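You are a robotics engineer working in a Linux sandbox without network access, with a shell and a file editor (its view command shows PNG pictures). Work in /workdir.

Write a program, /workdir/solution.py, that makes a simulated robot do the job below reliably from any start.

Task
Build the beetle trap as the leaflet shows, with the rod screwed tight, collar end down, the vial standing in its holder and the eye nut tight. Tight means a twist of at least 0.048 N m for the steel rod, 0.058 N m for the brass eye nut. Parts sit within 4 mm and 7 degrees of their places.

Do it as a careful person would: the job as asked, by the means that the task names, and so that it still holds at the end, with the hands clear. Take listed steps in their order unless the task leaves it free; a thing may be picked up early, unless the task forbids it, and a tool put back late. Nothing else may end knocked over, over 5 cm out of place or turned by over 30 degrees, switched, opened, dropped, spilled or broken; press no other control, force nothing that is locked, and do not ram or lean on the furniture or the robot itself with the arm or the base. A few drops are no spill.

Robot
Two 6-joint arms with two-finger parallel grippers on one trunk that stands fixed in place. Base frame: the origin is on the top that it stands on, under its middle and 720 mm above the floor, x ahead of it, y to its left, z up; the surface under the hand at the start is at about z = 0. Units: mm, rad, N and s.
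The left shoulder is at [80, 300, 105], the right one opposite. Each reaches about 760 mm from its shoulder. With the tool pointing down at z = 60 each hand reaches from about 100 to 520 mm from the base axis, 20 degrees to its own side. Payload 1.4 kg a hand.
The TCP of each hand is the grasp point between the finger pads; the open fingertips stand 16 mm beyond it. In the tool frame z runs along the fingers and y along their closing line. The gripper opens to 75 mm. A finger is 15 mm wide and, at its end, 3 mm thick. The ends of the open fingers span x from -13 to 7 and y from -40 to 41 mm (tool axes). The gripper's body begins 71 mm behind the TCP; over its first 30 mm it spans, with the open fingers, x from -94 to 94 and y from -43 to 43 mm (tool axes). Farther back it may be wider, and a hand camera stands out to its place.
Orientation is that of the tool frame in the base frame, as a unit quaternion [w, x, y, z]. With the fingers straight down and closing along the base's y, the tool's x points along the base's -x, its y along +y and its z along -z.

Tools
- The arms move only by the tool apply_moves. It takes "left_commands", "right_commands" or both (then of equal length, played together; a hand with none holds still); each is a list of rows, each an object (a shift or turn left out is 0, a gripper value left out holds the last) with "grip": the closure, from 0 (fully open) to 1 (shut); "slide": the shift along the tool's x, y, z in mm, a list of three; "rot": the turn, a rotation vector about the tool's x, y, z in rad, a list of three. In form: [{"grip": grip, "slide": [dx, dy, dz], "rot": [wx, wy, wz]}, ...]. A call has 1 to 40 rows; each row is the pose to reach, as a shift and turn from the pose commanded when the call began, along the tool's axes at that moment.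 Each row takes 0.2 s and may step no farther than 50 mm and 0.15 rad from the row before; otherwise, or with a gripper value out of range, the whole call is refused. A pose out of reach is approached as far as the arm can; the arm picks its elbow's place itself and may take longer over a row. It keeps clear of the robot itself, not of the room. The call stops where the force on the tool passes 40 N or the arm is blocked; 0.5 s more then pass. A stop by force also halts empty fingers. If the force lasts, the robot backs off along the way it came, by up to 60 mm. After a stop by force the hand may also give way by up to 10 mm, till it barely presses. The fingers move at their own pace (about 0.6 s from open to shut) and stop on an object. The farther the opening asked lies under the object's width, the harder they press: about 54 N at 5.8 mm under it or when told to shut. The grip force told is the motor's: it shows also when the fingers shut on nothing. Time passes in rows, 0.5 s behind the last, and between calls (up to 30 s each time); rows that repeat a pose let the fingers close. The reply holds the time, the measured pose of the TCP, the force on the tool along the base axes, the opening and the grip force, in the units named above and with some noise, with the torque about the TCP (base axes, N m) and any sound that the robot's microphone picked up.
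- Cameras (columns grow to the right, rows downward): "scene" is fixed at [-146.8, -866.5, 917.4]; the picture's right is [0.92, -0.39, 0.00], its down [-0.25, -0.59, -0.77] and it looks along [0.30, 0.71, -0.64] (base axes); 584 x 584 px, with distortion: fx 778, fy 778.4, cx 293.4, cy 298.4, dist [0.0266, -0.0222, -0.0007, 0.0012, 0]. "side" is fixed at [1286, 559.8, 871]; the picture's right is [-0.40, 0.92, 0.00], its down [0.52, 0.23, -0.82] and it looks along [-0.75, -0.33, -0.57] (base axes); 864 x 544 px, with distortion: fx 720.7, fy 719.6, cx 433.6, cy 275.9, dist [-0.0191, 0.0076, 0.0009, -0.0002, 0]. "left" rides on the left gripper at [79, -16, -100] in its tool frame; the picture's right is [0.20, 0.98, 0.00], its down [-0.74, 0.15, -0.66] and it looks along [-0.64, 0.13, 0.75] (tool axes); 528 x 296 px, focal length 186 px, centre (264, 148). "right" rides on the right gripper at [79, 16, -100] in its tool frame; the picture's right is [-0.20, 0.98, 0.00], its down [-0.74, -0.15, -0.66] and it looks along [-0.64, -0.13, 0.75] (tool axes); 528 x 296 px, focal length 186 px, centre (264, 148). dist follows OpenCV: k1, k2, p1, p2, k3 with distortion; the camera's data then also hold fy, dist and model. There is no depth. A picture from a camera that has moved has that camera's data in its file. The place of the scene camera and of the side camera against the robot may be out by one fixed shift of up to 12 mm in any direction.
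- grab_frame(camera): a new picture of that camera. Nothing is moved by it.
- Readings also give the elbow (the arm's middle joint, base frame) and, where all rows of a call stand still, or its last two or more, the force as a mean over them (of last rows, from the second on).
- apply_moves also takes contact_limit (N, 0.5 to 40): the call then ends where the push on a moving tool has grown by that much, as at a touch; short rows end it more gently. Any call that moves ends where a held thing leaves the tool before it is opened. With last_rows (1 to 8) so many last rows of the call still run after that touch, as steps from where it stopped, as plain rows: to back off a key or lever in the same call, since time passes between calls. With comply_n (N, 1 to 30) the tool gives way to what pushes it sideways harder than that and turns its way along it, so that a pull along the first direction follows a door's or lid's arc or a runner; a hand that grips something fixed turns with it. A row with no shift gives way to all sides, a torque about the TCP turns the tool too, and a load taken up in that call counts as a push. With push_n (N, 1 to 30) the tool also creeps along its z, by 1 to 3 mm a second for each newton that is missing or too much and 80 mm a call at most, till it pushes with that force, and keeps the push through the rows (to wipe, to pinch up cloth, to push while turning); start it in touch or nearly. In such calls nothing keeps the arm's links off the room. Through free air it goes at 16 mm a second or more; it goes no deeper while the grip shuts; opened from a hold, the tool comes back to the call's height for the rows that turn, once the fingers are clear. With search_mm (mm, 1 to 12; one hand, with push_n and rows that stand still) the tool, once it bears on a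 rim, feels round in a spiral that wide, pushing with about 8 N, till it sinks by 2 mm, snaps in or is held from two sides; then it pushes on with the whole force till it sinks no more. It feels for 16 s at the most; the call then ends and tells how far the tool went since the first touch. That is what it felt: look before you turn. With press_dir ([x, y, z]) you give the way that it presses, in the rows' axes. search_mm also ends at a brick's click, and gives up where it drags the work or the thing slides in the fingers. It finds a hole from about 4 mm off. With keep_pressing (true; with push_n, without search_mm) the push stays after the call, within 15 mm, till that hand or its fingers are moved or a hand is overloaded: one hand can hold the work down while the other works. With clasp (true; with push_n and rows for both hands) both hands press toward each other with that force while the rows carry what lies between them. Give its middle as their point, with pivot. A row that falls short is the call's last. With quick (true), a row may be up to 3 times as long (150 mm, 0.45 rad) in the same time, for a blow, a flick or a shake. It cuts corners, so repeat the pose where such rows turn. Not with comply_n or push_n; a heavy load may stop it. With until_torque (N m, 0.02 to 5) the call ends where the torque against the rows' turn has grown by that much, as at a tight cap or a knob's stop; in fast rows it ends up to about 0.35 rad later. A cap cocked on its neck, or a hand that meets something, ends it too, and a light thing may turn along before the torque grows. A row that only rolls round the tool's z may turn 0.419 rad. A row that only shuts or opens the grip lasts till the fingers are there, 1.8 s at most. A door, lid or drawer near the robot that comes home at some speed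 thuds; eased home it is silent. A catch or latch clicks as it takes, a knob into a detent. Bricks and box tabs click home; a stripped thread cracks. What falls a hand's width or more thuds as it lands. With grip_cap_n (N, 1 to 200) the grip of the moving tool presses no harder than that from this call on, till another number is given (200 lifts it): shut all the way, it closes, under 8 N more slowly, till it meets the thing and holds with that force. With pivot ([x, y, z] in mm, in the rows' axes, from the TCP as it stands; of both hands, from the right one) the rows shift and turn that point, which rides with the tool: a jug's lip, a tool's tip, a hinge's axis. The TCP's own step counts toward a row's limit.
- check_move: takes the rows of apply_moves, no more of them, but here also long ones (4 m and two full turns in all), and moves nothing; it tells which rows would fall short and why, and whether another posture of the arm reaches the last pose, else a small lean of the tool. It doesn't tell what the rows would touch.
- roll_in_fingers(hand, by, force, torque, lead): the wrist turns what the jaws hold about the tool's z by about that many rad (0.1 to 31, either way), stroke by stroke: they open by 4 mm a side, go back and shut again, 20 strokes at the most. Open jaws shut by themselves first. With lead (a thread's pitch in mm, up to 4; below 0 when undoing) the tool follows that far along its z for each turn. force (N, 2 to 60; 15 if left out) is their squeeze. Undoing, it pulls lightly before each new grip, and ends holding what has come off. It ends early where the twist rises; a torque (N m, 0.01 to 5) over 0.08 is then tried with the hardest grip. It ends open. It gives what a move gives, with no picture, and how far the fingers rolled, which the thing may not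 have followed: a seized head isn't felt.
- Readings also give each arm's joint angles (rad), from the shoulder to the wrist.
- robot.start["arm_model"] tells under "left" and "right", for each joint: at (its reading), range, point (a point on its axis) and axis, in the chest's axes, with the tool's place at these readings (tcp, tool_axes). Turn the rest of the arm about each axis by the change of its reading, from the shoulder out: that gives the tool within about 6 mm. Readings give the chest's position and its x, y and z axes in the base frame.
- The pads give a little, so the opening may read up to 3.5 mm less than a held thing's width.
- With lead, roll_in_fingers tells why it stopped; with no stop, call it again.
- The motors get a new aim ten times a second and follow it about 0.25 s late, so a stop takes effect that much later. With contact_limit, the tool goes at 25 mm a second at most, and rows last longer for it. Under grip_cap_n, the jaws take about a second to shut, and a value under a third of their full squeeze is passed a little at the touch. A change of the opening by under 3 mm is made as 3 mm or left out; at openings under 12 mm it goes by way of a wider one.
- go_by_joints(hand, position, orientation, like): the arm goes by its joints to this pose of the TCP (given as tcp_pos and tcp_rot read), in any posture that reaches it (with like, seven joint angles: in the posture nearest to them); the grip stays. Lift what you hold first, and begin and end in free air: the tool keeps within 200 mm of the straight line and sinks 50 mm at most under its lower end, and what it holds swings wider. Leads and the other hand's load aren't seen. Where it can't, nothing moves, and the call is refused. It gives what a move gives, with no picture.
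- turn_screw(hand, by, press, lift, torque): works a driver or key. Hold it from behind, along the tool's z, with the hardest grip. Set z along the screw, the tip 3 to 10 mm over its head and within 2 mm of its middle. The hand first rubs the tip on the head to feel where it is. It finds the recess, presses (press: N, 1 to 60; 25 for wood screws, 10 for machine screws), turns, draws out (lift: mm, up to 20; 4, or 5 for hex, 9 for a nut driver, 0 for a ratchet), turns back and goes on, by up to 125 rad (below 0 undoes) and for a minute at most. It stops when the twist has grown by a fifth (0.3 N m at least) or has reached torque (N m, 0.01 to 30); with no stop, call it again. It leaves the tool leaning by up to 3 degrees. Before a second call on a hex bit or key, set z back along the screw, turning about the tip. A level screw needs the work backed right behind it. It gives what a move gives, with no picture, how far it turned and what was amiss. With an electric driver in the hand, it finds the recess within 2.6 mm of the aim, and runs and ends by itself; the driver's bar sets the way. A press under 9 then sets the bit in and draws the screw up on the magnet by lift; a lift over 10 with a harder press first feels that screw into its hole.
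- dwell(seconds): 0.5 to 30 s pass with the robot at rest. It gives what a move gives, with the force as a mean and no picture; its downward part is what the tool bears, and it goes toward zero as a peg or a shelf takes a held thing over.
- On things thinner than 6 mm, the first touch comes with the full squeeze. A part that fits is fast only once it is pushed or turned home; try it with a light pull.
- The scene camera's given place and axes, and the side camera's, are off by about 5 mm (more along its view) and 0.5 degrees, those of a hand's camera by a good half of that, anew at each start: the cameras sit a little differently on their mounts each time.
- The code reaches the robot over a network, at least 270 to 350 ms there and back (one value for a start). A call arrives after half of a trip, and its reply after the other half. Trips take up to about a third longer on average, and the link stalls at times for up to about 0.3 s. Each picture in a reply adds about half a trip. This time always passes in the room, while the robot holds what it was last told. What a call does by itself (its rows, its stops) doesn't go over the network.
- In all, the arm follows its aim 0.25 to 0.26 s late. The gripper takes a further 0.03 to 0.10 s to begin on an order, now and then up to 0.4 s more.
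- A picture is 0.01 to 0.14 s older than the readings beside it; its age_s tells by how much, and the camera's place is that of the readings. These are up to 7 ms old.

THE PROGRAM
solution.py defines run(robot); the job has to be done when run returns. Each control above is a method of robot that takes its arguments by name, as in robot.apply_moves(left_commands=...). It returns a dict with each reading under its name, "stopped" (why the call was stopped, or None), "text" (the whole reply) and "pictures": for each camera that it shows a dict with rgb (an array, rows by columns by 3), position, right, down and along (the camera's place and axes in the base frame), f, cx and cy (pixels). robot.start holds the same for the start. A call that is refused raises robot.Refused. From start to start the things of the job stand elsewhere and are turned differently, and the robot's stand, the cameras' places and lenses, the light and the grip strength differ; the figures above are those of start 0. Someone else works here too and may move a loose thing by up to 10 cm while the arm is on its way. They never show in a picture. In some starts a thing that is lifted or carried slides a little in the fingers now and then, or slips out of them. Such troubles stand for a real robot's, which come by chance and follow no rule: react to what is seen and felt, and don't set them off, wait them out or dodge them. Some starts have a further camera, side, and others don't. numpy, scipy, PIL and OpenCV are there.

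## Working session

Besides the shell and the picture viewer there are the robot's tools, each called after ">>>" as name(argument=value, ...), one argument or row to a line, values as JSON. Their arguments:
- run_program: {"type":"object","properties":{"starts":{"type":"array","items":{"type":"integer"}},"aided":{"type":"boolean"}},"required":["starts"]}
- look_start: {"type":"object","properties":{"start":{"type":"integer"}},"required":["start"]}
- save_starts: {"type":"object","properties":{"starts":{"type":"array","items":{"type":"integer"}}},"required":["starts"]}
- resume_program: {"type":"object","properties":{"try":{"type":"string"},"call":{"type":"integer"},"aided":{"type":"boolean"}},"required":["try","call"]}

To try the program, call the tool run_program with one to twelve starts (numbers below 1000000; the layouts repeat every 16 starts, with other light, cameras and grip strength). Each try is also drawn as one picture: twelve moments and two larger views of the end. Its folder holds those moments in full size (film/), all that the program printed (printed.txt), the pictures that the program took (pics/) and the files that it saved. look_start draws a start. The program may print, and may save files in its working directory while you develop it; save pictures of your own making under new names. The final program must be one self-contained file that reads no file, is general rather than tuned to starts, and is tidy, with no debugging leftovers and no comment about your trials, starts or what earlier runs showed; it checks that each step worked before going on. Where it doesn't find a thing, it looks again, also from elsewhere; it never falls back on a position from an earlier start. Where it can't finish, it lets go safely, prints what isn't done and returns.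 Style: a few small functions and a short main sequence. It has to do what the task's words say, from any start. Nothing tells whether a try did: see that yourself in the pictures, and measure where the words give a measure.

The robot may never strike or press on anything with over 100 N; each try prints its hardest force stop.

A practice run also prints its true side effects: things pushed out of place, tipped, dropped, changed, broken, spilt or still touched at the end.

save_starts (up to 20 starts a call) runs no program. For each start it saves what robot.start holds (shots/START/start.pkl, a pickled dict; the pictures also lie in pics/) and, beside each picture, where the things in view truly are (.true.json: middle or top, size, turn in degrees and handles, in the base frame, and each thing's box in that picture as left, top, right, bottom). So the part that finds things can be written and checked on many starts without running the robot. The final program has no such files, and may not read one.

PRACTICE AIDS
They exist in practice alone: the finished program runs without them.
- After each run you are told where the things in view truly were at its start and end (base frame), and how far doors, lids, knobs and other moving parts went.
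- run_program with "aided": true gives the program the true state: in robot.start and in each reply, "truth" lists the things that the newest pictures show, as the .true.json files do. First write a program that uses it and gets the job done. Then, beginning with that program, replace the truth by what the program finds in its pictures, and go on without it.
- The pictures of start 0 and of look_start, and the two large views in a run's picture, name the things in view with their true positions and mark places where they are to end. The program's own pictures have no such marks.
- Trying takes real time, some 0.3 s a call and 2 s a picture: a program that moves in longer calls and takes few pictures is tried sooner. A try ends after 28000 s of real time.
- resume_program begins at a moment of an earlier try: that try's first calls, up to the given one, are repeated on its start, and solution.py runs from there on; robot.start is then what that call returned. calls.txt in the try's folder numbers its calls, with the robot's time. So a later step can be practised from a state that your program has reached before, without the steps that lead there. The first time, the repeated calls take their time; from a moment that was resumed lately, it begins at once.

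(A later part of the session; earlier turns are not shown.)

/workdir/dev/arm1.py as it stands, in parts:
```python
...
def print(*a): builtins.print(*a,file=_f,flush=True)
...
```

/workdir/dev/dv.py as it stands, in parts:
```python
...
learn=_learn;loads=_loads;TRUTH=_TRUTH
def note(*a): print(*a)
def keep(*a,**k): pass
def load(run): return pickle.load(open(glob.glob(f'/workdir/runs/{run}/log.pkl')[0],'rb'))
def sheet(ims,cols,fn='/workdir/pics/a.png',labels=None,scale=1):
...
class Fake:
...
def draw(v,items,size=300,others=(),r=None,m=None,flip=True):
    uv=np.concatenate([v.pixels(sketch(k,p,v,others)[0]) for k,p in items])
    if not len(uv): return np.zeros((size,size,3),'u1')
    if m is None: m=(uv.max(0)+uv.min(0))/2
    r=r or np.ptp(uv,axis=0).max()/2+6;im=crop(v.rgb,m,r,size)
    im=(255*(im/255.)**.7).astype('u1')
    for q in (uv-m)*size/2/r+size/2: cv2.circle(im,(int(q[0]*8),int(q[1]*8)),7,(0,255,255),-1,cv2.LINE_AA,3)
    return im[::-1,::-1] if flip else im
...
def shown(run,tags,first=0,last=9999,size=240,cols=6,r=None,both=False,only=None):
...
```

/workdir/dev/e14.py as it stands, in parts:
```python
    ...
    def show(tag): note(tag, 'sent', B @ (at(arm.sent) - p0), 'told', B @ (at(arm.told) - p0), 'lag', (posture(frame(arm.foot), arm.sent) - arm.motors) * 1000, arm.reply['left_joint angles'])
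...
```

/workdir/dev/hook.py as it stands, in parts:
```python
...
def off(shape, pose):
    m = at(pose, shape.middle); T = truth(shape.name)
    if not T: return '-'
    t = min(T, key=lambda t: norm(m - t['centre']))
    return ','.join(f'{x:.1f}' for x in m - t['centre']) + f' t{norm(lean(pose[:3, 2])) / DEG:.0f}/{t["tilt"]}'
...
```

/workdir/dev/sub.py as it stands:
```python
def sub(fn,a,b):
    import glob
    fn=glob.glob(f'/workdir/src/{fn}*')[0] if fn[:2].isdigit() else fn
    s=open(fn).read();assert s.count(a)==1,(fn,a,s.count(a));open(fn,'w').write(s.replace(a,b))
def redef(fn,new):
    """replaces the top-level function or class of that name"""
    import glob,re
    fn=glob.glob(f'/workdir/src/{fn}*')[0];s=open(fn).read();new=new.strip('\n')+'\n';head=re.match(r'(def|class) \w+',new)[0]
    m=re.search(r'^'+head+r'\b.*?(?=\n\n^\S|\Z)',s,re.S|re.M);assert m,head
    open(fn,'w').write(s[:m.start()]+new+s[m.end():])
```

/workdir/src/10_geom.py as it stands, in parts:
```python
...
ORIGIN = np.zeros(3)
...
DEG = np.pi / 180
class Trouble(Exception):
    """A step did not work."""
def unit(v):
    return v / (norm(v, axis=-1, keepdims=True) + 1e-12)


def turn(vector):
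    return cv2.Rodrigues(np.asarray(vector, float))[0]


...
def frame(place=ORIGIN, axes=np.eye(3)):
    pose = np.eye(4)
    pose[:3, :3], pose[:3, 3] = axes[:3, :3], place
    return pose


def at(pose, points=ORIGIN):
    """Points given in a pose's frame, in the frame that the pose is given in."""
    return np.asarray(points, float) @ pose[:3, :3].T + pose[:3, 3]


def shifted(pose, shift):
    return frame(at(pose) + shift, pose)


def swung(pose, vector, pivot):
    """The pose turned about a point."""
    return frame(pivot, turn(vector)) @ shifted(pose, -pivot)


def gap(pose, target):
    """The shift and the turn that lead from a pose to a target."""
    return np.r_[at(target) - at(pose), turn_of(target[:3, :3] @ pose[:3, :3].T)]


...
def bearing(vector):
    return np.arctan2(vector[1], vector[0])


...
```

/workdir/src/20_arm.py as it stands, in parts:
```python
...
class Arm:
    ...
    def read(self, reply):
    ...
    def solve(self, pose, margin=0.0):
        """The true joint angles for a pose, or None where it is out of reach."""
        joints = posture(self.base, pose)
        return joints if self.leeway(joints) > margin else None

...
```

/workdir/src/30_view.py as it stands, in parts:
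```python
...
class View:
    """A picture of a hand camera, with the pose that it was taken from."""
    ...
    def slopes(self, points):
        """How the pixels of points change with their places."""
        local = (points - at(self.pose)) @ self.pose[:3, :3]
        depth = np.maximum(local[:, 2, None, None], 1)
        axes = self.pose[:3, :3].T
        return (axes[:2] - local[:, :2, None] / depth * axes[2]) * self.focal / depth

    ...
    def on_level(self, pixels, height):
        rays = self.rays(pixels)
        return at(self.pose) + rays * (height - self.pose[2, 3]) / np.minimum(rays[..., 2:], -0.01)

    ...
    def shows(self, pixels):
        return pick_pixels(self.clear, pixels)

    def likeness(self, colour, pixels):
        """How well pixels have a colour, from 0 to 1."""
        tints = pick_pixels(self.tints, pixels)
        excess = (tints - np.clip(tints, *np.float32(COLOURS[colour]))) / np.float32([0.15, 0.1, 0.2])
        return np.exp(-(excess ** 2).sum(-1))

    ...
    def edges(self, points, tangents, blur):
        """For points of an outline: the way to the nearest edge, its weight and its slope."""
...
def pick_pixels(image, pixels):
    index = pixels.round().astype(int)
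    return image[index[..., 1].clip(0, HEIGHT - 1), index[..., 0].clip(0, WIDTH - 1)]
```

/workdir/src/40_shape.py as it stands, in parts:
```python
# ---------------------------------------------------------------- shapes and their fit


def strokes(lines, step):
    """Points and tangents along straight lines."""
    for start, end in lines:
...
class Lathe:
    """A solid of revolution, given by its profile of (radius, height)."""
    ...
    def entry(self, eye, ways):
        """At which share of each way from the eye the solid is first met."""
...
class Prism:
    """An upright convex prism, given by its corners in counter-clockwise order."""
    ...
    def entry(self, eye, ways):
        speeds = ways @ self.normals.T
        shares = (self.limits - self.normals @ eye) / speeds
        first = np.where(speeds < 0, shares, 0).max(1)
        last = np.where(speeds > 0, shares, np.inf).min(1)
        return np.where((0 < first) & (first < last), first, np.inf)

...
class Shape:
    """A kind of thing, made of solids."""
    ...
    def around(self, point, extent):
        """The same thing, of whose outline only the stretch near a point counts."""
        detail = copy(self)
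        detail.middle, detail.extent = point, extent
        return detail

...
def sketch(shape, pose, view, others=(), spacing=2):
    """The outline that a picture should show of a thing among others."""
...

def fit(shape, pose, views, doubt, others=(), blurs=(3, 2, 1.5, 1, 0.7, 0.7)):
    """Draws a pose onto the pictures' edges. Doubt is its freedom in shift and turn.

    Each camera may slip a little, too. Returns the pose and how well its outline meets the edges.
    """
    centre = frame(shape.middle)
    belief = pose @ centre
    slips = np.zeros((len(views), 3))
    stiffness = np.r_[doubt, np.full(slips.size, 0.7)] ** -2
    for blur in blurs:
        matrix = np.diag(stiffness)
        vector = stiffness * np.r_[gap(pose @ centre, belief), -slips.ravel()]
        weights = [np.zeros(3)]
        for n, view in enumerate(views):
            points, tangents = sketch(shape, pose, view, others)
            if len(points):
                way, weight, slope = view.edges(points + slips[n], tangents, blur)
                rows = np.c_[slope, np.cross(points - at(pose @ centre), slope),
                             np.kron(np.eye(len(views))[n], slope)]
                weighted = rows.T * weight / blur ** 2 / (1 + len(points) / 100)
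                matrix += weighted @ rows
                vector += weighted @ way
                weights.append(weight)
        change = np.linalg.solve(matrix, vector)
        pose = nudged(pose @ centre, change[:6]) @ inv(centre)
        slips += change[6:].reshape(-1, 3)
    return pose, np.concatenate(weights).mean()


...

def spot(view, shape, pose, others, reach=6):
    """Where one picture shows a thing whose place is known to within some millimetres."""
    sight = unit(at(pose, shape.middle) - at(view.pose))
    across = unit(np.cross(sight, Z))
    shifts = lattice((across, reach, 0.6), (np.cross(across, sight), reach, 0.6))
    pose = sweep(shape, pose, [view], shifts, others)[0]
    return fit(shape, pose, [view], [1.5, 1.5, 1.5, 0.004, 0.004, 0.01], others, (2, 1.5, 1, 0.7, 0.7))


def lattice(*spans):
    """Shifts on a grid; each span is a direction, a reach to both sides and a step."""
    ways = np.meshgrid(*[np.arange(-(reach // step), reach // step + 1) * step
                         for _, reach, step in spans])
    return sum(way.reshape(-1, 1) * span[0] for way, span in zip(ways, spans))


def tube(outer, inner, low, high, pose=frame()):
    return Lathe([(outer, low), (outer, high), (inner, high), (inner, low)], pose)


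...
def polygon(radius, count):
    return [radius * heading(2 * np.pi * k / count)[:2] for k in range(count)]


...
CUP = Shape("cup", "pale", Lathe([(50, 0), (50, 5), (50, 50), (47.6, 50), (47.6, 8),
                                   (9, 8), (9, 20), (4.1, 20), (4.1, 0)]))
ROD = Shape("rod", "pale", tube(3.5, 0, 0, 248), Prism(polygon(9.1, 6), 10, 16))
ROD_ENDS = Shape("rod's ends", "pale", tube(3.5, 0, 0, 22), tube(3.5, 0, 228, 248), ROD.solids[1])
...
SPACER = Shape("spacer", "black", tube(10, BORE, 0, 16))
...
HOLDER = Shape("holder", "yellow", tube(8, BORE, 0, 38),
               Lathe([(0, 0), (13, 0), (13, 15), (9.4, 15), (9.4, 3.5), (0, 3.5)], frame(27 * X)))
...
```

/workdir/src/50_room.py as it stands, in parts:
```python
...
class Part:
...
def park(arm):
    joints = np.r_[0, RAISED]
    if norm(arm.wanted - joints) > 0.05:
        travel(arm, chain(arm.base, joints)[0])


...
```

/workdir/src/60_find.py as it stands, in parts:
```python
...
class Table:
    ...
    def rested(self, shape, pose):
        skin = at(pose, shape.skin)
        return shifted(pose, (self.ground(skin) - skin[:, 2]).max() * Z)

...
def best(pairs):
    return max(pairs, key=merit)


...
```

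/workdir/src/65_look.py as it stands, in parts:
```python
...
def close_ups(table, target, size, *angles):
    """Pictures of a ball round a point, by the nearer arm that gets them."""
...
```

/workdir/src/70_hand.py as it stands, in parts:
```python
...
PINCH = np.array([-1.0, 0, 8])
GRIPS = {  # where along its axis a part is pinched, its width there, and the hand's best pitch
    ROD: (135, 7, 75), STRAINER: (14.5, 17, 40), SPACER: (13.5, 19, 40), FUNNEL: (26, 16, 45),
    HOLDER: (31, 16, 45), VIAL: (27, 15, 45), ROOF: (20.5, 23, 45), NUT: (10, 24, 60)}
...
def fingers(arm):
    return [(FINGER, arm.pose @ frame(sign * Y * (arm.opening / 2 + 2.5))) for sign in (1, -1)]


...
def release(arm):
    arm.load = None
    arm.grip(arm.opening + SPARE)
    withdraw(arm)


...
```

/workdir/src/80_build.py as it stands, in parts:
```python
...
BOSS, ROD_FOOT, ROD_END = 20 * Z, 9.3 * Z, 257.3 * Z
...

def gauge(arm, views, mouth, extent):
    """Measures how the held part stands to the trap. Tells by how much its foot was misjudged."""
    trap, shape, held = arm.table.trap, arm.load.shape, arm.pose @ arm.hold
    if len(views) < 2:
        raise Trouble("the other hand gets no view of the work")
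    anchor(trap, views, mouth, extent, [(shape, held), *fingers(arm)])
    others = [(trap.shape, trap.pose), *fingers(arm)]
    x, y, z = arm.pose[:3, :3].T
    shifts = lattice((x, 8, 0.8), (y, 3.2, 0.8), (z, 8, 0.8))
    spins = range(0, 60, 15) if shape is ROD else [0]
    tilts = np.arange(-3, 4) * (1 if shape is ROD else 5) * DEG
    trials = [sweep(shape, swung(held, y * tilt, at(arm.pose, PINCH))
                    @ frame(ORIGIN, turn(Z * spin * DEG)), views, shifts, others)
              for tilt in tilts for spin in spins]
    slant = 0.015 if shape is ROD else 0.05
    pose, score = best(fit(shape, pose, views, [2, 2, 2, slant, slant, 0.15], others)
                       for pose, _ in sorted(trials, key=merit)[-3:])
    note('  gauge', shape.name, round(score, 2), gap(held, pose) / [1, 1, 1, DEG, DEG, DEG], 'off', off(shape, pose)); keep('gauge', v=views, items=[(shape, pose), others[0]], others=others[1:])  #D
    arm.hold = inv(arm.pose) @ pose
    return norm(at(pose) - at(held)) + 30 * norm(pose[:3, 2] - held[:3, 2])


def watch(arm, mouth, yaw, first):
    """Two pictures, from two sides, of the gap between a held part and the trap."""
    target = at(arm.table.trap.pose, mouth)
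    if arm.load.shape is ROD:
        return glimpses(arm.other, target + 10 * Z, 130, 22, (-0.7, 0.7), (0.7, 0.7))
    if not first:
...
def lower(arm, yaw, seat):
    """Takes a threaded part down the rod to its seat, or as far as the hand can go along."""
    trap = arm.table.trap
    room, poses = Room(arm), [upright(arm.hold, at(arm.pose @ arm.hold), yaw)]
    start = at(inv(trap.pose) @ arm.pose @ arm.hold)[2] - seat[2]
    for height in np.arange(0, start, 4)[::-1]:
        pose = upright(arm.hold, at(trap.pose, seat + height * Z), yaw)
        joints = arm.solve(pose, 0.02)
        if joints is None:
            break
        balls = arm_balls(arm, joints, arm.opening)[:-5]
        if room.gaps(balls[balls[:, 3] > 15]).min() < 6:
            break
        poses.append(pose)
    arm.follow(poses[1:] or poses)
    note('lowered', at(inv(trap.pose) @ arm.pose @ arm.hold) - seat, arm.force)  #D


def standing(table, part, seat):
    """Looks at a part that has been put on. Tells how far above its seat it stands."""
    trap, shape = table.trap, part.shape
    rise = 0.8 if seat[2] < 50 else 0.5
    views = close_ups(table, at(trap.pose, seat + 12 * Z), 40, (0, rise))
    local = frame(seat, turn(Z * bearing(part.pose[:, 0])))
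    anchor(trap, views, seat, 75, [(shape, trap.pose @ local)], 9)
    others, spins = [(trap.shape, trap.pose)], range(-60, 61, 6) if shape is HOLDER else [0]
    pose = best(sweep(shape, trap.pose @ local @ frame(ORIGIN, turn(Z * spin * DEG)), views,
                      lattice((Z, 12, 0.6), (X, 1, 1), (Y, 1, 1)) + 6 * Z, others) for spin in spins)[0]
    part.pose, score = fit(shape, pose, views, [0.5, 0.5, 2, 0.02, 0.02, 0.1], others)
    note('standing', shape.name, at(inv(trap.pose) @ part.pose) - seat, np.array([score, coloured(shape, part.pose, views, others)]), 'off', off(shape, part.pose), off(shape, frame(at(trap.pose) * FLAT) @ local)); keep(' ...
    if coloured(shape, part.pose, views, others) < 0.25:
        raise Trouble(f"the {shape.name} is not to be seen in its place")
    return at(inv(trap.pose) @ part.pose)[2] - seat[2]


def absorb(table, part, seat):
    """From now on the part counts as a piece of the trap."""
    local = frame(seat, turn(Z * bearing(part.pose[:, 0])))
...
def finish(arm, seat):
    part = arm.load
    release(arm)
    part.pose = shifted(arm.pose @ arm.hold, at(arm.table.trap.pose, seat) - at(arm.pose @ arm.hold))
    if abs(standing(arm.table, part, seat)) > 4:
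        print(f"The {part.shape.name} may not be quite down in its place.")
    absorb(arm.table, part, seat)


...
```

```bash
cd /workdir; cat > lg <<'E'
#!/bin/bash
# lg run [extra exclusions]
grep -v "cand\|\] board\|route\|vantage\|settled\|leaflet\|SURVEYED${2:+\\|$2}" /workdir/runs/$1/out.txt | sed 's/  */ /g;s/\.0\b//g;s/\[ /[/g;s/ \]/]/g' | cut -c1-${W:-170}
E
chmod +x lg; ./lg 026_start1
```

```text
[63] ===== 0 stand the rod in the cup t 127.6 cpu 0
[67] inspect rod ['left', 'left'] 1.34 None off 1.3,0.2,-0.4 t91/90
[69] chosen rod left 0.6 pitch 80 q [-18. 38. -10. 73. -4. -18.]
[72] last look [0.92 0.25 -0.08] [0.59 0.78] off 2.3,0.5,-0.5 t91/90
[76] gripped 6.8
[85] anchor [-2. 0.55 0.01] scores [0.68 0.65] rest [0.74 0.77] off -0.9,0.3,0 t0/0
[85] gauge rod 0.75 [-1.53 -1.68 -2.14 -0.35 -0.43 1.26] off -1,-0,1.2 t1/0
[90] anchor [-0.13 0.93 0.01] scores [0.69 0.62] rest [1.03 1.16] off -1,1.2,0 t0/0
[90] gauge rod 0.72 [0.06 1.4 -0.01 0.11 0.34 0.57] off -1.3,0.3,1.1 t0/0
[95] feel 0 [0. 0. 0.] [-0.04 0.76 -5.36]
[96] sunk [-1.06 1.39 -6.59]
[99] ===== 1 screw the rod tight t 202.4 cpu 10
[107] stroke 6.4 0 [-0.47 -0.59 -0.28] [-5.9 0.4 0.2] 0.1
[109] spy [([359, 31, 25], 37, 0)] [([359, 31, 136], 84, 0)] [([486, -37, 9], 161, 107)]
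[113] stroke 6.8 0 [0.22 0.29 0.51] [-7.1 -0.2 0.4] 0.19
[115] spy [([360, 31, 25], 34, 0)] [([360, 31, 136], -12, 0)] [([486, -37, 9], 161, 107)]
[119] stroke 6.8 0 [-0.67 -0.4 0.52] [-8.5 -0.8 0.3] 0.17
[121] spy [([359, 30, 25], 33, 0)] [([359, 30, 135], -108, 0)] [([486, -37, 9], 161, 107)]
[125] stroke 6.4 0 [-1.77 0.3 -0.55] [-8.9 -1.4 0.1] 0.1
[127] spy [([357, 29, 25], 33, 0)] [([357, 29, 135], 157, 0)] [([486, -37, 9], 161, 107)]
[131] stroke 6.4 0 [-1.27 -0.49 0.02] [-6.1 -1.2 0.8] 0.12
[133] spy [([358, 30, 25], 33, 0)] [([358, 30, 135], 62, 0)] [([486, -37, 9], 161, 107)]
[137] stroke 6.8 0 [-1.08 -0.68 -0.1] [-6.1 -0.1 0.7] 0.09
[139] spy [([358, 30, 25], 30, 0)] [([358, 30, 134], -34, 0)] [([486, -37, 9], 161, 107)]
[143] stroke 6.8 0 [-1.97 -0.89 -0.08] [-7.8 0.5 0.1] 0.08
[145] spy [([357, 30, 25], 19, 0)] [([357, 30, 134], -130, 0)] [([486, -37, 9], 161, 107)]
[149] stroke 6.8 0 [-1.67 -0.79 -0.46] [-7.2 -0.2 -0.6] 0.12
[151] spy [([357, 30, 25], 18, 0)] [([357, 30, 134], 133, 0)] [([486, -37, 9], 161, 107)]
[155] stroke 6.8 0 [-1.67 0.3 -0.43] [-8.4 0.2 0.] 0.14
[157] spy [([357, 31, 25], 1, 0)] [([357, 31, 134], 37, 0)] [([486, -37, 9], 161, 107)]
[161] stroke 6.4 0 [-0.29 -0.78 -0.23] [-4.1 0.4 1.2] 0.06
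[163] spy [([360, 31, 25], -2, 0)] [([360, 31, 133], -58, 0)] [([486, -37, 9], 161, 107)]
[167] stroke 6.4 5 [-0.22 1.97 -1.47] [-0.3 -3.9 5.9] 0.14
[168] stroke 6.4 5 [0.66 2.2 -1.87] [-4.2 2.2 4.9] 0.18
[169] stroke 6.4 5 [2.01 1.79 -1.07] [-5.6 0.5 4.7] 0.12
[172] spy [([363, 32, 25], -7, 0)] [([363, 32, 133], -154, 0)] [([486, -37, 9], 161, 107)]
[176] stroke 6.4 5 [0.17 -0.77 -1.21] [1.1 -6.5 4.6] 0.3
[177] stroke 6.4 5 [0.02 0.92 -1.57] [-2.6 -0.2 5.8] 0.14
[178] stroke 6.8 5 [1.29 1.22 -1.03] [-6.7 1.5 3.9] 0.21
[181] spy [([361, 30, 25], -15, 0)] [([361, 30, 133], 177, 0)] [([486, -37, 9], 161, 107)]
[185] stroke 6.8 5 [-1.81 -1.33 0.08] [0.6 -6.7 4.7] 0.25
[186] stroke 6.4 5 [1.93 2.85 -0.05] [2. -3.3 6.9] 0.2
[187] stroke 6.8 5 [4.4 -1.08 0.4] [-6.8 -1.8 2.7] 0.23
[190] spy [([365, 27, 25], -43, 0)] [([365, 27, 133], 149, 0)] [([486, -37, 9], 161, 107)]
[194] stroke 6.4 5 [0.14 1.63 -1.3] [-0.3 -2.4 4.5] 0.13
[195] stroke 6.4 5 [0.15 0.72 -1.25] [-1.5 -2.8 3.9] 0.18
[196] stroke 6.4 5 [2.5 -0.76 -0.99] [-7.2 0.2 2.9] 0.27
[199] spy [([361, 24, 25], -76, 0)] [([361, 24, 133], 116, 0)] [([486, -37, 9], 161, 107)]
[200] ===== 2 put on the strainer t 394.1 cpu 11
[204] inspect strainer ['left', 'left'] 0.9 [0.6 0.93] off -0.2,4.1,2.8 t1/0
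[206] chosen strainer left 0.1 pitch 40 q [-82. -3. 48. 6. 4. -7.]
[209] last look [-1.38 1.5 0.03] [0.72 0.75] off -1.6,5.5,2.9 t1/0
[215] gripped 16.8
[222] anchor [-1.35 -4.3 -0.06] scores [0.74 0.71] rest [2.99 4.85] off -1.4,0.8,-0 t0/0
[222] gauge strainer 0.5 [3.8 0.83 -0.67 -0.42 0.16 -0.04] off 2,3.2,1.6 t0/1
[225] anchor [0.99 -0.91 -0.04] scores [0.78 0.79] rest [2.74 2.1] off -0.4,-0.1,-0.1 t0/0
[225] gauge strainer 0.62 [-2.86 -2.47 0.51 0.2 -0.78 0.13] off -1.1,0.7,2.1 t1/1
[229] anchor [-0.56 0.43 -0.05] scores [0.8 0.78] rest [4.93 2.43] off -1,0.3,-0.1 t0/0
[229] gauge strainer 0.54 [-2.37 -0.99 -0.47 0.06 -0.15 -0.03] off -2.6,-0.1,2.1 t0/0
[232] anchor [1.28 -0.69 -0.02] scores [0.85 0.78] rest [1.61 1.11] off 0.3,-0.3,-0.2 t0/0
[232] gauge strainer 0.67 [2.77 0.57 -0.7 0.06 0.08 -0.02] off -0.3,0.2,1.8 t0/0
[235] feel 0 [0. 0. 0.] [0.69 -0.4 -0.08]
[236] feel 1 [-0.69 0.4 0.] [0.69 -0.4 -0.08]
[237] feel 2 [-2.19 1.55 0.] [-0.64 0.86 -6.72]
[238] sunk [-0.54 1.15 -15.97]
[239] lowered [0.47 1.18 136.02] [2. -2. 2.2]
[240] reply apply_moves 458.5 {'heard': 'thud'}
[244] anchor [-0.63 -0.08 -0.] scores [0.64] rest [0.07] off -0.3,-0.4,-0.2 t0/0
[244] standing strainer [-1.38 1.1 2.59] [0.62 0.97] off -2.6,0.8,2.2 t1/0 -1.3,-0.4,-0.2 t0/0
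[244] ===== 3 put on the first spacer t 466.9 cpu 17
[249] inspect spacer ['right', 'right'] 1.08 [0.78 0.88] off 0.6,0.2,0.6 t0/0
[251] chosen spacer right 0.7 pitch 40 q [8. -45. 69. 41. -32. 48.]
[254] last look [-0.31 -1.68 0.13] [0.82 0.86] off 0.3,-1.5,0.7 t0/0
[257] gripped 16.8
[264] anchor [1.5 -0.06 -0.01] scores [0.78 0.8] rest [0.96 0.81] off 1.2,-0.5,-0.2 t0/0
[264] gauge spacer 0.75 [3.03 2.22 -1.44 -1.33 1.63 -0.1] off 6,4.5,-1.5 t2/0
[267] anchor [0.34 -0.1 0.04] scores [0.82 0.61] rest [1.28 5.38] off 1.5,-0.6,-0.1 t0/0
[267] gauge spacer 0.55 [2.24 1.27 0.13 -0.67 -0.06 -0.04] off 8.1,6.1,-0.9 t1/2
[272] anchor [0.27 0.19 -0.01] scores [0.76 0.78] rest [0.35 0.96] off 1.8,-0.4,-0.1 t0/0
[272] gauge spacer 0.77 [-6.19 -5.34 1.09 1.49 -1.26 0.02] off 2.4,0.5,0.6 t2/2
[275] anchor [-1.17 -0.35 -0.03] scores [0.79 0.79] rest [2.56 1.23] off 0.6,-0.7,-0.2 t0/0
[275] gauge spacer 0.76 [-0.17 0.36 1.74 -0.12 0.37 -0.06] off 1.8,0.5,0.9 t1/1
[280] feel 0 [0. 0. 0.] [0.73 1.02 -7.22]
[281] sunk [0.77 0.74 -15.18]
[282] lowered [1.93 1.2 144.5] [3.8 3. 5.]
[283] reply apply_moves 525.8 {'heard': 'thud'}
[287] anchor [1.2 1.92 -0.] scores [0.6] rest [0.23] off 1.8,1.2,-0.2 t0/0
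[287] standing spacer [0.26 -1.15 -1.22] [0.68 0.56] off 2,1.1,-1.9 t0/0 1.8,2.3,-0.5 t0/0
[287] ===== 4 put on the first funnel t 536.2 cpu 21
[291] inspect funnel ['left', 'left'] 0.85 [0.55 0.96] off -1.5,1.8,1.7 t0/0
[293] chosen funnel right 0.1 pitch 45 q [62. 55. -37. 27. -1. 1.]
[296] last look [0.6 -3.04 -2.12] [0.71 0.85] off -1,-1.2,-0.5 t0/0
[306] gripped 15.2
[313] anchor [-0.52 -1.93 0.02] scores [0.73 0.73] rest [3.07 1.36] off 1.3,-0.8,-0.1 t0/0
[313] gauge funnel 0.41 [1.12 1.39 -3.74 0.07 0.7 -0.37] off 1.6,-0.1,-3.8 t1/0
[316] anchor [-2.09 -1.05 0.] scores [0.81 0.75] rest [6.43 6.54] off -0.8,-1.8,-0.1 t0/0
[316] gauge funnel 0.42 [0.16 0.41 9.72 -0.1 -0.63 -0.02] off 1.7,1.3,7.1 t0/1
[319] anchor [-0.91 0.03 -0.11] scores [0.76 0.75] rest [7.43 4.29] off -1.7,-1.8,-0.2 t0/0
[319] gauge funnel 0.61 [-1.45 0.3 1.11 0.08 0.05 0.11] off 0.7,1.4,7.7 t0/1
[324] feel 0 [0. 0. 0.] [2. 2.82 6.4]
[325] feel 1 [-2. -2.82 -0.] [0.53 -0.05 -4.28]
[326] sunk [1.52 0.78 -18.78]
[327] lowered [7.1 6.68 119.02] [0.3 0.7 6.5]
[332] anchor [5.6 5.31 0.] scores [0.62] rest [0.78] off -0.1,-0.5,-0.2 t0/0
[332] standing funnel [-1. 0.94 0.85] [0.67 0.83] off -2.1,1.5,0.1 t0/0 -1.1,0.5,-0.5 t0/0
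[332] ===== 5 put on the second spacer t 615.4 cpu 27
[337] inspect spacer ['right', 'right'] 1.08 [0.78 0.84] off 0.4,0.5,-1.1 t0/0
[339] chosen spacer right 0.1 pitch 40 q [35. 7. 41. 2. 1. -1.]
[342] last look [0.85 0.34 0.17] [0.86 0.75] off 1.3,0.8,-0.9 t0/0
[349] gripped 19.2
[355] anchor [0.9 -0.07 -0.02] scores [0.74 0.83] rest [0.92 0.85] off 0.8,-0.5,-0.3 t0/0
[355] gauge spacer 0.72 [-0.84 -1.22 1.55 -0.38 0.37 0.13] off 1.5,-0.3,0.4 t1/1
[358] anchor [-0.93 -0.63 -0.04] scores [0.86 0.78] rest [2.96 1.29] off -0.2,-1.2,-0.3 t0/0
[358] gauge spacer 0.57 [3.34 2.9 0.61 -0.61 0.73 0.13] off 5.2,2.4,0.8 t1/0
[361] anchor [0.59 0.24 -0.01] scores [0.8 0.77] rest [1.74 0.95] off 0.4,-0.9,-0.3 t0/0
[361] gauge spacer 0.53 [5.55 3.4 -3.55 -1.08 4. -1.29] off 11.8,6.1,-1.7 t4/1
[365] anchor [-0.93 -0.03 -0.05] scores [0.83 0.79] rest [4.68 1.3] off -0.5,-0.9,-0.4 t0/0
[365] gauge spacer 0.52 [1.67 2.44 2.45 1.47 0.96 -0.07] off 13.4,8.8,0.6 t2/5
[367] feel 0 [0. 0. 0.] [-1.02 -1.05 -6.67]
[368] sunk [-2.41 -2.49 -17.91]
[369] lowered [-1.21 -0.49 55.58] [0.6 1.1 1.]
[374] anchor [2.44 1.73 0.] scores [0.54] rest [0.31] off 2,0.8,-0.4 t0/0
[374] standing spacer [-1.06 0.96 2.95] [0.22 0.] off 11,12.8,27.1 t0/19 12.1,11.8,24.5 t0/19
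[374] Traceback (most recent call last):
 File "solution.py", line 1751, in run
 try: _run(robot)
 ~~~~^^^^^^^
 File "solution.py", line 1666, in run
 step(table, *arguments)
 ~~~~^^^^^^^^^^^^^^^^^^^
 File "solution.py", line 1564, in stack
 finish(arm, level * Z)
 ~~~~~~^^^^^^^^^^^^^^^^
 File "solution.py", line 1555, in finish
 if abs(standing(arm.table, part, seat)) > 4:
 ~~~~~~~~^^^^^^^^^^^^^^^^^^^^^^^
 File "solution.py", line 1539, in standing
 raise Trouble(f"the {shape.name} is not to be seen in its place")
<run_path>.Trouble: the spacer is not to be seen in its place

[374] real 605 cpu 31
```

```bash
cd /workdir; ./py - <<'E'
from dv import *
shown('026_start1','gauge',0,9999,size=260,cols=6,r=62,only=(222,229,264,267,313,316,355,358,365))
E
```

```text
(no output)
```

View /workdir/pics/a.png

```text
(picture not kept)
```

```bash
cd /workdir; ./py - <<'E'
from sub import *
redef('40','''
def coloured(shape, pose, views, others=(), shifts=ORIGIN):
    """The share of a thing's visible face that has its colour, at each of some shifts."""
    total, count = 0, 5
    for view in views:
        eye, pixels = at(view.pose), view.pixels(at(pose, shape.skin))
        pixels = np.dstack(np.meshgrid(*np.linspace(pixels.min(0), pixels.max(0), 22).T))
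        rays = view.rays(pixels[view.shows(pixels)])
        depths = np.array([thing.entry(at(inv(place), eye), at(inv(place), eye + rays))
                           for thing, place in [(shape, pose), *others]])
        seen = np.isfinite(depths[0]) & (depths.argmin(0) == 0)
        pixels = view.pixels(eye + rays[seen] * depths[0, seen, None] + shifts[..., None, :])
        total += np.max([view.likeness(colour, pixels) for colour in shape.colours], 0).sum(-1)
        count += seen.sum()
    return total / count
''')
redef('40','''
def sweep(shape, pose, views, shifts, others=(), bonus=0):
    """Tries a pose at many shifts. Returns the best and how well its outline meets the edges."""
    total, count = np.zeros(len(shifts)), 10
    for view in views:
        points, tangents = sketch(shape, pose, view, others, 3)
        some = slice(None, None, 1 + len(points) // 150)
        along = unit(np.einsum("nij,nj->ni", view.slopes(points[some]), tangents[some]))
        grain = pick_pixels(view.grain, view.pixels(points[some] + shifts[:, None]))
        total += (grain @ (along[:, 1] + 1j * along[:, 0]) ** 2).real
        count += len(along)
    scores = total / count + bonus
    return shifted(pose, shifts[scores.argmax()]), scores.max()


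def scan(view, shape, pose, others, reach):
    """Roughly where one picture shows a thing whose place is known to within some millimetres."""
    sight = unit(at(pose, shape.middle) - at(view.pose))
    across = unit(np.cross(sight, Z))
    shifts = lattice((across, reach, 0.6), (np.cross(across, sight), reach, 0.6))
    bonus = -0.1 * (norm(shifts, axis=1) / reach) ** 2
    if shape is SPACER:  # it has too few edges to go by them alone
        bonus += coloured(shape, pose, [view], others, shifts)
    return sweep(shape, pose, [view], shifts, others, bonus)
''')
redef('40','''
def spot(view, shape, pose, others, reach=6):
    pose = scan(view, shape, pose, others, reach)[0]
    return fit(shape, pose, [view], [1.5, 1.5, 1.5, 0.004, 0.004, 0.01], others, FINE)
''')
sub('40','''# ---------------------------------------------------------------- shapes and their fit

''','''# ---------------------------------------------------------------- shapes and their fit

FINE = (1.5, 1, 0.7, 0.7)  # how many pixels off an edge may lie, round by round

''')
sub('40','blurs=(3, 2, 1.5, 1, 0.7, 0.7)','blurs=(3, 2, *FINE)')
redef('80','''
def gauge(arm, views, mouth, extent):
    """Measures how the held part stands to the trap. Tells by how much that was misjudged."""
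    keep('gauge0', v=views, table=arm.table, arm=arm.name, mouth=mouth, extent=extent)  #D
    if len(views) < 2:
        raise Trouble("the other hand gets no view of the work")
    trap, shape, held = arm.table.trap, arm.load.shape, arm.pose @ arm.hold
    before, others = at(trap.pose) - at(held), [(trap.shape, trap.pose), *fingers(arm)]
    tilt, spins = (DEG, range(0, 60, 15)) if shape is ROD else (4 * DEG, [0])
    trials = []
    for k, spin in itertools.product(range(-3, 4), spins):
        pose = swung(held @ frame(ORIGIN, turn(Z * spin * DEG)), arm.pose[:3, 1] * k * tilt,
                     at(arm.pose, PINCH))
        seen, scores = zip(*[scan(view, shape, pose, others, 8) for view in views])
        trials.append(((pose, seen), sum(scores) - 0.02 * abs(k)))
    pose = reconcile(shape, *best(trials)[0], views, [30 if view.arm is arm else 1 for view in views])
    pose, score = fit(shape, pose, views, [1, 1, 1, tilt, tilt, 0.15], others)
    arm.hold, others = inv(arm.pose) @ pose, [(shape, pose), *fingers(arm)]
    detail, shifts = trap.shape.around(mouth, extent), lattice((X, 12, 0.8), (Y, 12, 0.8), (Z, 4, 1))
    seen = sweep(detail, trap.pose, views, shifts, others, -(shifts ** 2) @ [5e-4, 5e-4, 3e-3])[0]
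    seen, sure = fit(detail, seen, views, [2, 2, 1.5, 1e-4, 1e-4, 1e-4], others, FINE)
    note('  gauge', shape.name, np.array([score, sure]), 'part', gap(held, pose) / [1, 1, 1, DEG, DEG, DEG], 'trap', at(seen) - at(trap.pose), 'off', off(shape, pose), off(CUP, seen)); keep('gauge', v=views, items=[(shape, pose), (detail, seen)], others=others[1:])  #D
    if min(score, sure) < 0.25:
        raise Trouble(f"the {shape.name} is not to be seen over the trap")
    trap.pose = seen
    return norm(at(seen) - at(pose) - before)
''')
redef('80','''
def anchor(shape, pose, seen, views, weights):
    """A thing's pose between those that single pictures show. The pictures are shifted to agree."""
    ways = [at(other) - at(pose) for other in seen]
    sights = [unit(at(pose, shape.middle) - at(view.pose)) for view in views]
    across = [np.eye(3) - np.outer(sight, sight) for sight in sights]
    weighted = np.array(across) * np.reshape(weights, (-1, 1, 1))
    shift = np.linalg.solve(sum(weighted) + np.eye(3), sum(map(np.dot, weighted, ways)))
    for view, flatten, way in zip(views, across, ways):
        view.shift(flatten @ (shift - way))
    return shifted(pose, shift)
''')
sub('80','def anchor(shape','def reconcile(shape')
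E
cat > dev/g0.py <<'E'
from dv import *
import dv
run='026_start1';start,L,K=load(run)
ks=[(n,t,loads(b,Fake(start))) for n,t,b in K]
OUT=[]
dv.keep=lambda tag,**k:OUT.append(k) if tag=='gauge' else None
table=None;V=[];I=[];lab=[]
for n,(m,k,d) in enumerate(L,1):
    if table:
        if m=='grab_frame':
            if k['camera']!='scene':V.append(View(d['pictures'][k['camera']],table.arms[k['camera']=='right']))
        elif m!='check_move' and 'left_tcp_pos' in d:
            for a in table.arms:a.read(d)
            if k.get('grip_cap_n') in(22,40):
                arm=table.arms['right_commands' in k];arm.load=Part(*item);arm.hold=inv(arm.pose)@item[1];arm.hold[1,3]-=at(arm.hold,GRIPS[item[0]][0]*Z)[1]
    learn(d)
    for nn,t,x in ks:
        if nn!=n:continue
        if t=='checkpoint':table=x['table']
        if t=='take':item=x['items'][0]
        if t=='gauge':
            rod=item[0] is ROD;t0=time.time();print(n,end='')
            r=gauge(arm,V[-2:],BOSS if rod else ROD_END,60 if rod else 42);print('      ->',round(r,1),round(time.time()-t0,1),'s')
            o=OUT[-1]
            if n in(222,229,264,267,313,316,355,358,365):
                for v in o['v']:I+=[draw(v,o['items'],260,o['items']+o['others'],62,v.pixels(at(o['items'][0][1],item[0].middle)))];lab+=[n]
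sheet(I,6,labels=lab)
E
./py dev/g0.py | sed 's/  */ /g'
```

```text
85 gauge rod [0.74 0.67] part [-1.04 -1.02 -1.41 -0.42 0.12 1.32] trap [-1.22 1.46 0.74] off 0.7,0.8,2.0 t0/0 -0.1,1.2,0.7 t0/0
 -> 3.3 0.5 s
90 gauge rod [0.73 0.64] part [-0.35 0.16 0.37 0.17 -0.16 0.28] trap [-0.39 0.03 -0.58] off -1.1,-0.3,2.2 t0/0 -0.5,1.2,0.2 t0/0
 -> 1.0 0.4 s
222 gauge strainer [0.67 0.81] part [-0.04 -1.26 -1.62 -0.3 -0.29 0.01] trap [ 0.38 -4.42 0.17] off -1.9,1.1,0.7 t1/1 0.3,0.7,0.2 t0/0
 -> 3.7 0.2 s
225 gauge strainer [0.71 0.85] part [-0.04 -0.38 0.02 0.02 -0.31 0.22] trap [ 0.34 -0.39 -2.14] off -2.2,0.7,0.7 t1/1 0.6,0.3,-2.0 t0/0
 -> 2.2 0.2 s
229 gauge strainer [0.71 0.84] part [ 0.19 -0.05 -0.03 0.08 -0.13 0.27] trap [0.12 0.29 0.97] off -1.1,0.9,1.1 t0/0 0.8,0.6,-1.0 t0/0
 -> 1.1 0.2 s
232 gauge strainer [0.71 0.83] part [ 0.06 0.12 -0.1 -0.13 0.16 0.05] trap [-0.03 -0.6 0.65] off -1.5,0.7,1.4 t0/0 0.7,0.0,-0.3 t0/0
 -> 1.0 0.2 s
264 gauge spacer [0.72 0.77] part [-0.5 -0.86 -0.62 -0.73 0.92 0.05] trap [3.74 0.99 0.63] off 2.4,1.3,-0.7 t1/0 3.4,0.6,0.5 t0/0
 -> 4.8 0.3 s
267 gauge spacer [0.73 0.79] part [-0.33 -0.69 0.32 0.57 -0.6 -0.09] trap [-1.08 -0.37 -2.38] off 1.8,0.8,-0.1 t2/2 2.3,0.2,-1.9 t0/0
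 -> 2.8 0.3 s
272 gauge spacer [0.77 0.8 ] part [ 0.14 -0.12 0.04 -0.2 -0.29 0.02] trap [ 0.19 -0.41 1.17] off 2.6,0.6,0.3 t2/2 2.5,-0.2,-0.7 t0/0
 -> 1.2 0.3 s
275 gauge spacer [0.77 0.79] part [-0.16 0.21 0.28 0.22 0.63 0.15] trap [-0.14 0.06 -0.14] off 2.1,0.4,-0.8 t1/1 2.4,-0.2,-0.9 t0/0
 -> 0.4 0.3 s
313 gauge funnel [0.73 0.76] part [ 0.26 0.61 -0.13 -0.07 -0.08 -0.12] trap [-0.17 -1.88 -0.5 ] off 0.5,-0.8,-0.2 t0/0 1.6,-0.7,-0.7 t0/0
 -> 2.6 0.2 s
316 gauge funnel [0.73 0.78] part [ 0.25 0.02 -0.02 -0.12 0.13 0.11] trap [-0.1 0.17 1.22] off 0.9,0.1,1.0 t0/1 1.5,-0.5,0.6 t0/0
 -> 1.3 0.2 s
319 gauge funnel [0.72 0.79] part [-0.13 0.13 0.09 0.12 0.07 0.67] trap [ 0.49 -0.05 -2. ] off 1.2,0.1,0.5 t0/1 2.0,-0.6,-1.4 t0/0
 -> 2.2 0.2 s
355 gauge spacer [0.72 0.79] part [-0.09 -0.56 0.86 -0.11 0.58 0.12] trap [ 2.42 0.36 -0.95] off 2.3,0.3,-0.2 t1/1 2.3,-0.1,-1.2 t0/0
 -> 3.2 0.4 s
358 gauge spacer [0.73 0.81] part [-0.11 -0.43 -0.13 -0.24 -0.28 0.22] trap [-0.45 -0.49 -0.26] off 2.4,-0.4,-0.6 t0/0 1.9,-0.6,-1.5 t0/0
 -> 0.4 0.4 s
361 gauge spacer [0.72 0.83] part [-0.14 -0.07 0.01 0.3 -0.19 0.18] trap [-0.16 0.05 2.65] off 2.8,-0.4,0.5 t1/1 1.7,-0.5,1.2 t0/0
 -> 2.6 0.4 s
365 gauge spacer [0.72 0.82] part [-0.26 -0.01 0.18 -0.71 -0.41 0.56] trap [-0.03 0.03 -1.6 ] off 2.1,0.2,-0.3 t5/5 1.7,-0.5,-0.4 t0/0
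 -> 1.8 0.3 s
```

View /workdir/pics/a.png

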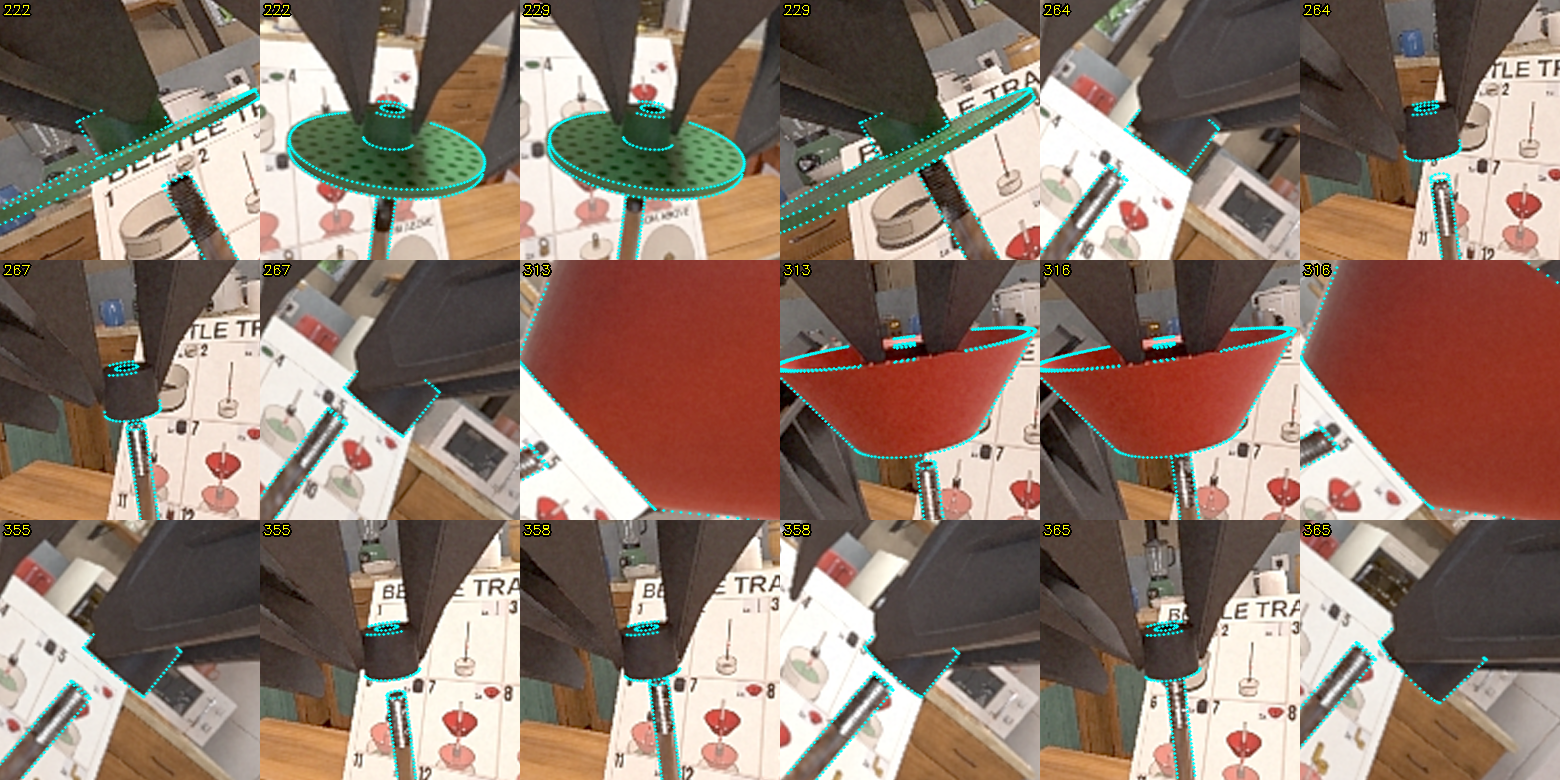

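```bash
cd /workdir; ./py - <<'E'
from sub import *
sub('40','''ROD = Shape("rod", "pale", tube(3.5, 0, 0, 248), Prism(polygon(9.1, 6), 10, 16))''','''ROD = Shape("rod", "pale", Lathe([(3.5, 0), (3.5, 246.6), (2.2, 248), (0, 248), (0, 0)]),
            Prism(polygon(9.1, 6), 10, 16))''')
sub('80','''    return norm(at(seen) - at(pose) - before)''','''    return norm((at(seen) - at(pose) - before) * [1, 1, 0.3])''')
redef('80','''
def standing(table, part, seat):
    """Looks at a part that has been put on. Tells how far above its seat it stands."""
    trap, shape = table.trap, part.shape
    views = close_ups(table, at(trap.pose, seat + 12 * Z), 40, (0, 0.8 if seat[2] < 50 else 0.5))
    if not views:
        raise Trouble("no hand gets a view of the trap")
    local, detail = frame(seat, turn(Z * bearing(part.pose[:, 0]))), trap.shape.around(seat, 75)
    seen, sure = spot(views[0], detail, trap.pose, [(shape, trap.pose @ local)], 12)
    others, spins = [(trap.shape, seen)], range(-60, 61, 6) if shape is HOLDER else [0]
    pose = best(sweep(shape, seen @ local @ frame(ORIGIN, turn(Z * spin * DEG)), views,
                      lattice((Z, 12, 0.6), (X, 1, 1), (Y, 1, 1)) + 6 * Z, others) for spin in spins)[0]
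    part.pose, score = fit(shape, pose, views, [0.5, 0.5, 2, 0.02, 0.02, 0.1], others)
    trap.pose = frame(views[0].on_level(views[0].pixels(at(seen, seat)), at(trap.pose, seat)[2]) - seat)
    note('standing', shape.name, at(inv(seen) @ part.pose) - seat, np.array([sure, score, coloured(shape, part.pose, views, others)]), 'off', off(shape, trap.pose @ local)); keep('standing', v=views, items=[(shape, part.pose), (detail, seen)])  #D
    if coloured(shape, part.pose, views, others) < 0.25:
        raise Trouble(f"the {shape.name} is not to be seen in its place")
    return at(inv(seen) @ part.pose)[2] - seat[2]
''')
sub('80','''    part = arm.load
    release(arm)
''','''    part = arm.load
    release(arm)
    arm.table.trap.pose = arm.table.rested(CUP, arm.table.trap.pose)
''')
sub('80','''    trap = arm.table.trap
    room, poses =''','''    trap = arm.table.trap
    park(arm.other)
    room, poses =''')
sub('70','SPACER: (13.5, 19, 40)','SPACER: (15.5, 19, 40)')
E
SPY=1 ./mk - 026_start1 332
```

```text
(no output)
```

>>> resume_program(
  try="026_start1",
  call=332,
  aided=true,
)

```text
start 1: the program crashed; ended at 687 s after 40 calls; force stops 0; side effects: none; picture: runs/027_start1/film.png
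truly, at the start (base frame, mm): white collecting cup middle [360.0, 29.0, 25.0], turned 40.0 degrees; green strainer middle [123.0, -45.0, 8.0], turned 21.0 degrees; black spacer middle [243.0, -95.0, 8.0], turned -92.0 degrees; red funnel middle [194.0, 405.0, 16.0], turned -119.0 degrees; black spacer middle [374.0, -77.0, 8.0], turned -56.0 degrees; red funnel middle [365.0, 252.0, 24.0], turned -90.0 degrees; black spacer middle [223.0, -345.0, 16.0], turned 66.0 degrees; red funnel middle [448.0, 393.0, 21.0], turned -102.0 degrees; yellow lure holder middle [526.0, -397.0, 19.0], turned -46.0 degrees; brown lure vial middle [261.0, -379.0, 16.0], turned 85.0 degrees; white rain roof middle [427.0, -278.0, 19.0], turned 179.0 degrees; steel rod middle [367.0, 171.0, 24.0], turned -90.0 degrees; brass eye nut middle [486.0, -37.0, 9.0], turned 161.0 degrees; funnel board middle [365.0, 260.0, 15.0], turned -90.0 degrees; roof board middle [365.0, -230.0, 15.0], turned -90.0 degrees; beetle trap leaflet middle [616.0, 15.0, 133.0], turned -90.0 degrees
truly, at the end (base frame, mm): white collecting cup middle [365.0, 28.0, 25.0], turned -83.0 degrees; green strainer middle [366.0, 28.0, 33.0], turned 48.0 degrees; black spacer middle [243.0, -95.0, 8.0], turned -92.0 degrees; red funnel middle [194.0, 405.0, 16.0], turned -119.0 degrees; black spacer middle [365.0, 28.0, 97.0], turned -38.0 degrees; red funnel middle [366.0, 27.0, 73.0], turned -106.0 degrees; black spacer middle [365.0, 28.0, 49.0], turned 154.0 degrees; red funnel middle [448.0, 393.0, 21.0], turned -102.0 degrees; yellow lure holder middle [526.0, -397.0, 19.0], turned -46.0 degrees; brown lure vial middle [261.0, -379.0, 16.0], turned 85.0 degrees; white rain roof middle [427.0, -278.0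, 19.0], turned 180.0 degrees; steel rod middle [365.0, 28.0, 133.0], turned 109.0 degrees; brass eye nut middle [486.0, -37.0, 9.0], turned 161.0 degrees; roof board middle [365.0, -230.0, 15.0], turned -90.0 degrees; funnel board middle [365.0, 260.0, 15.0], turned -90.0 degrees; beetle trap leaflet middle [616.0, 15.0, 133.0], turned -90.0 degrees
truly, parts that move: corn mill crank turns from 0 (shut) to 360 (open) degrees: -0 at the start, -0 to -0 on the way, -0 at the end
Traceback (most recent call last):
  File "solution.py", line 1769, in run
    try: _run(robot)
         ~~~~^^^^^^^
  File "solution.py", line 1684, in run
    step(table, *arguments)
    ~~~~^^^^^^^^^^^^^^^^^^^
  File "solution.py", line 1582, in stack
    finish(arm, level * Z)
    ~~~~~~^^^^^^^^^^^^^^^^
  File "solution.py", line 1573, in finish
    if abs(standing(arm.table, part, seat)) > 4:
           ~~~~~~~~^^^^^^^^^^^^^^^^^^^^^^^
  File "solution.py", line 1556, in standing
    raise Trouble(f"the {shape.name} is not to be seen in its place")
<run_path>.Trouble: the spacer is not to be seen in its place
```

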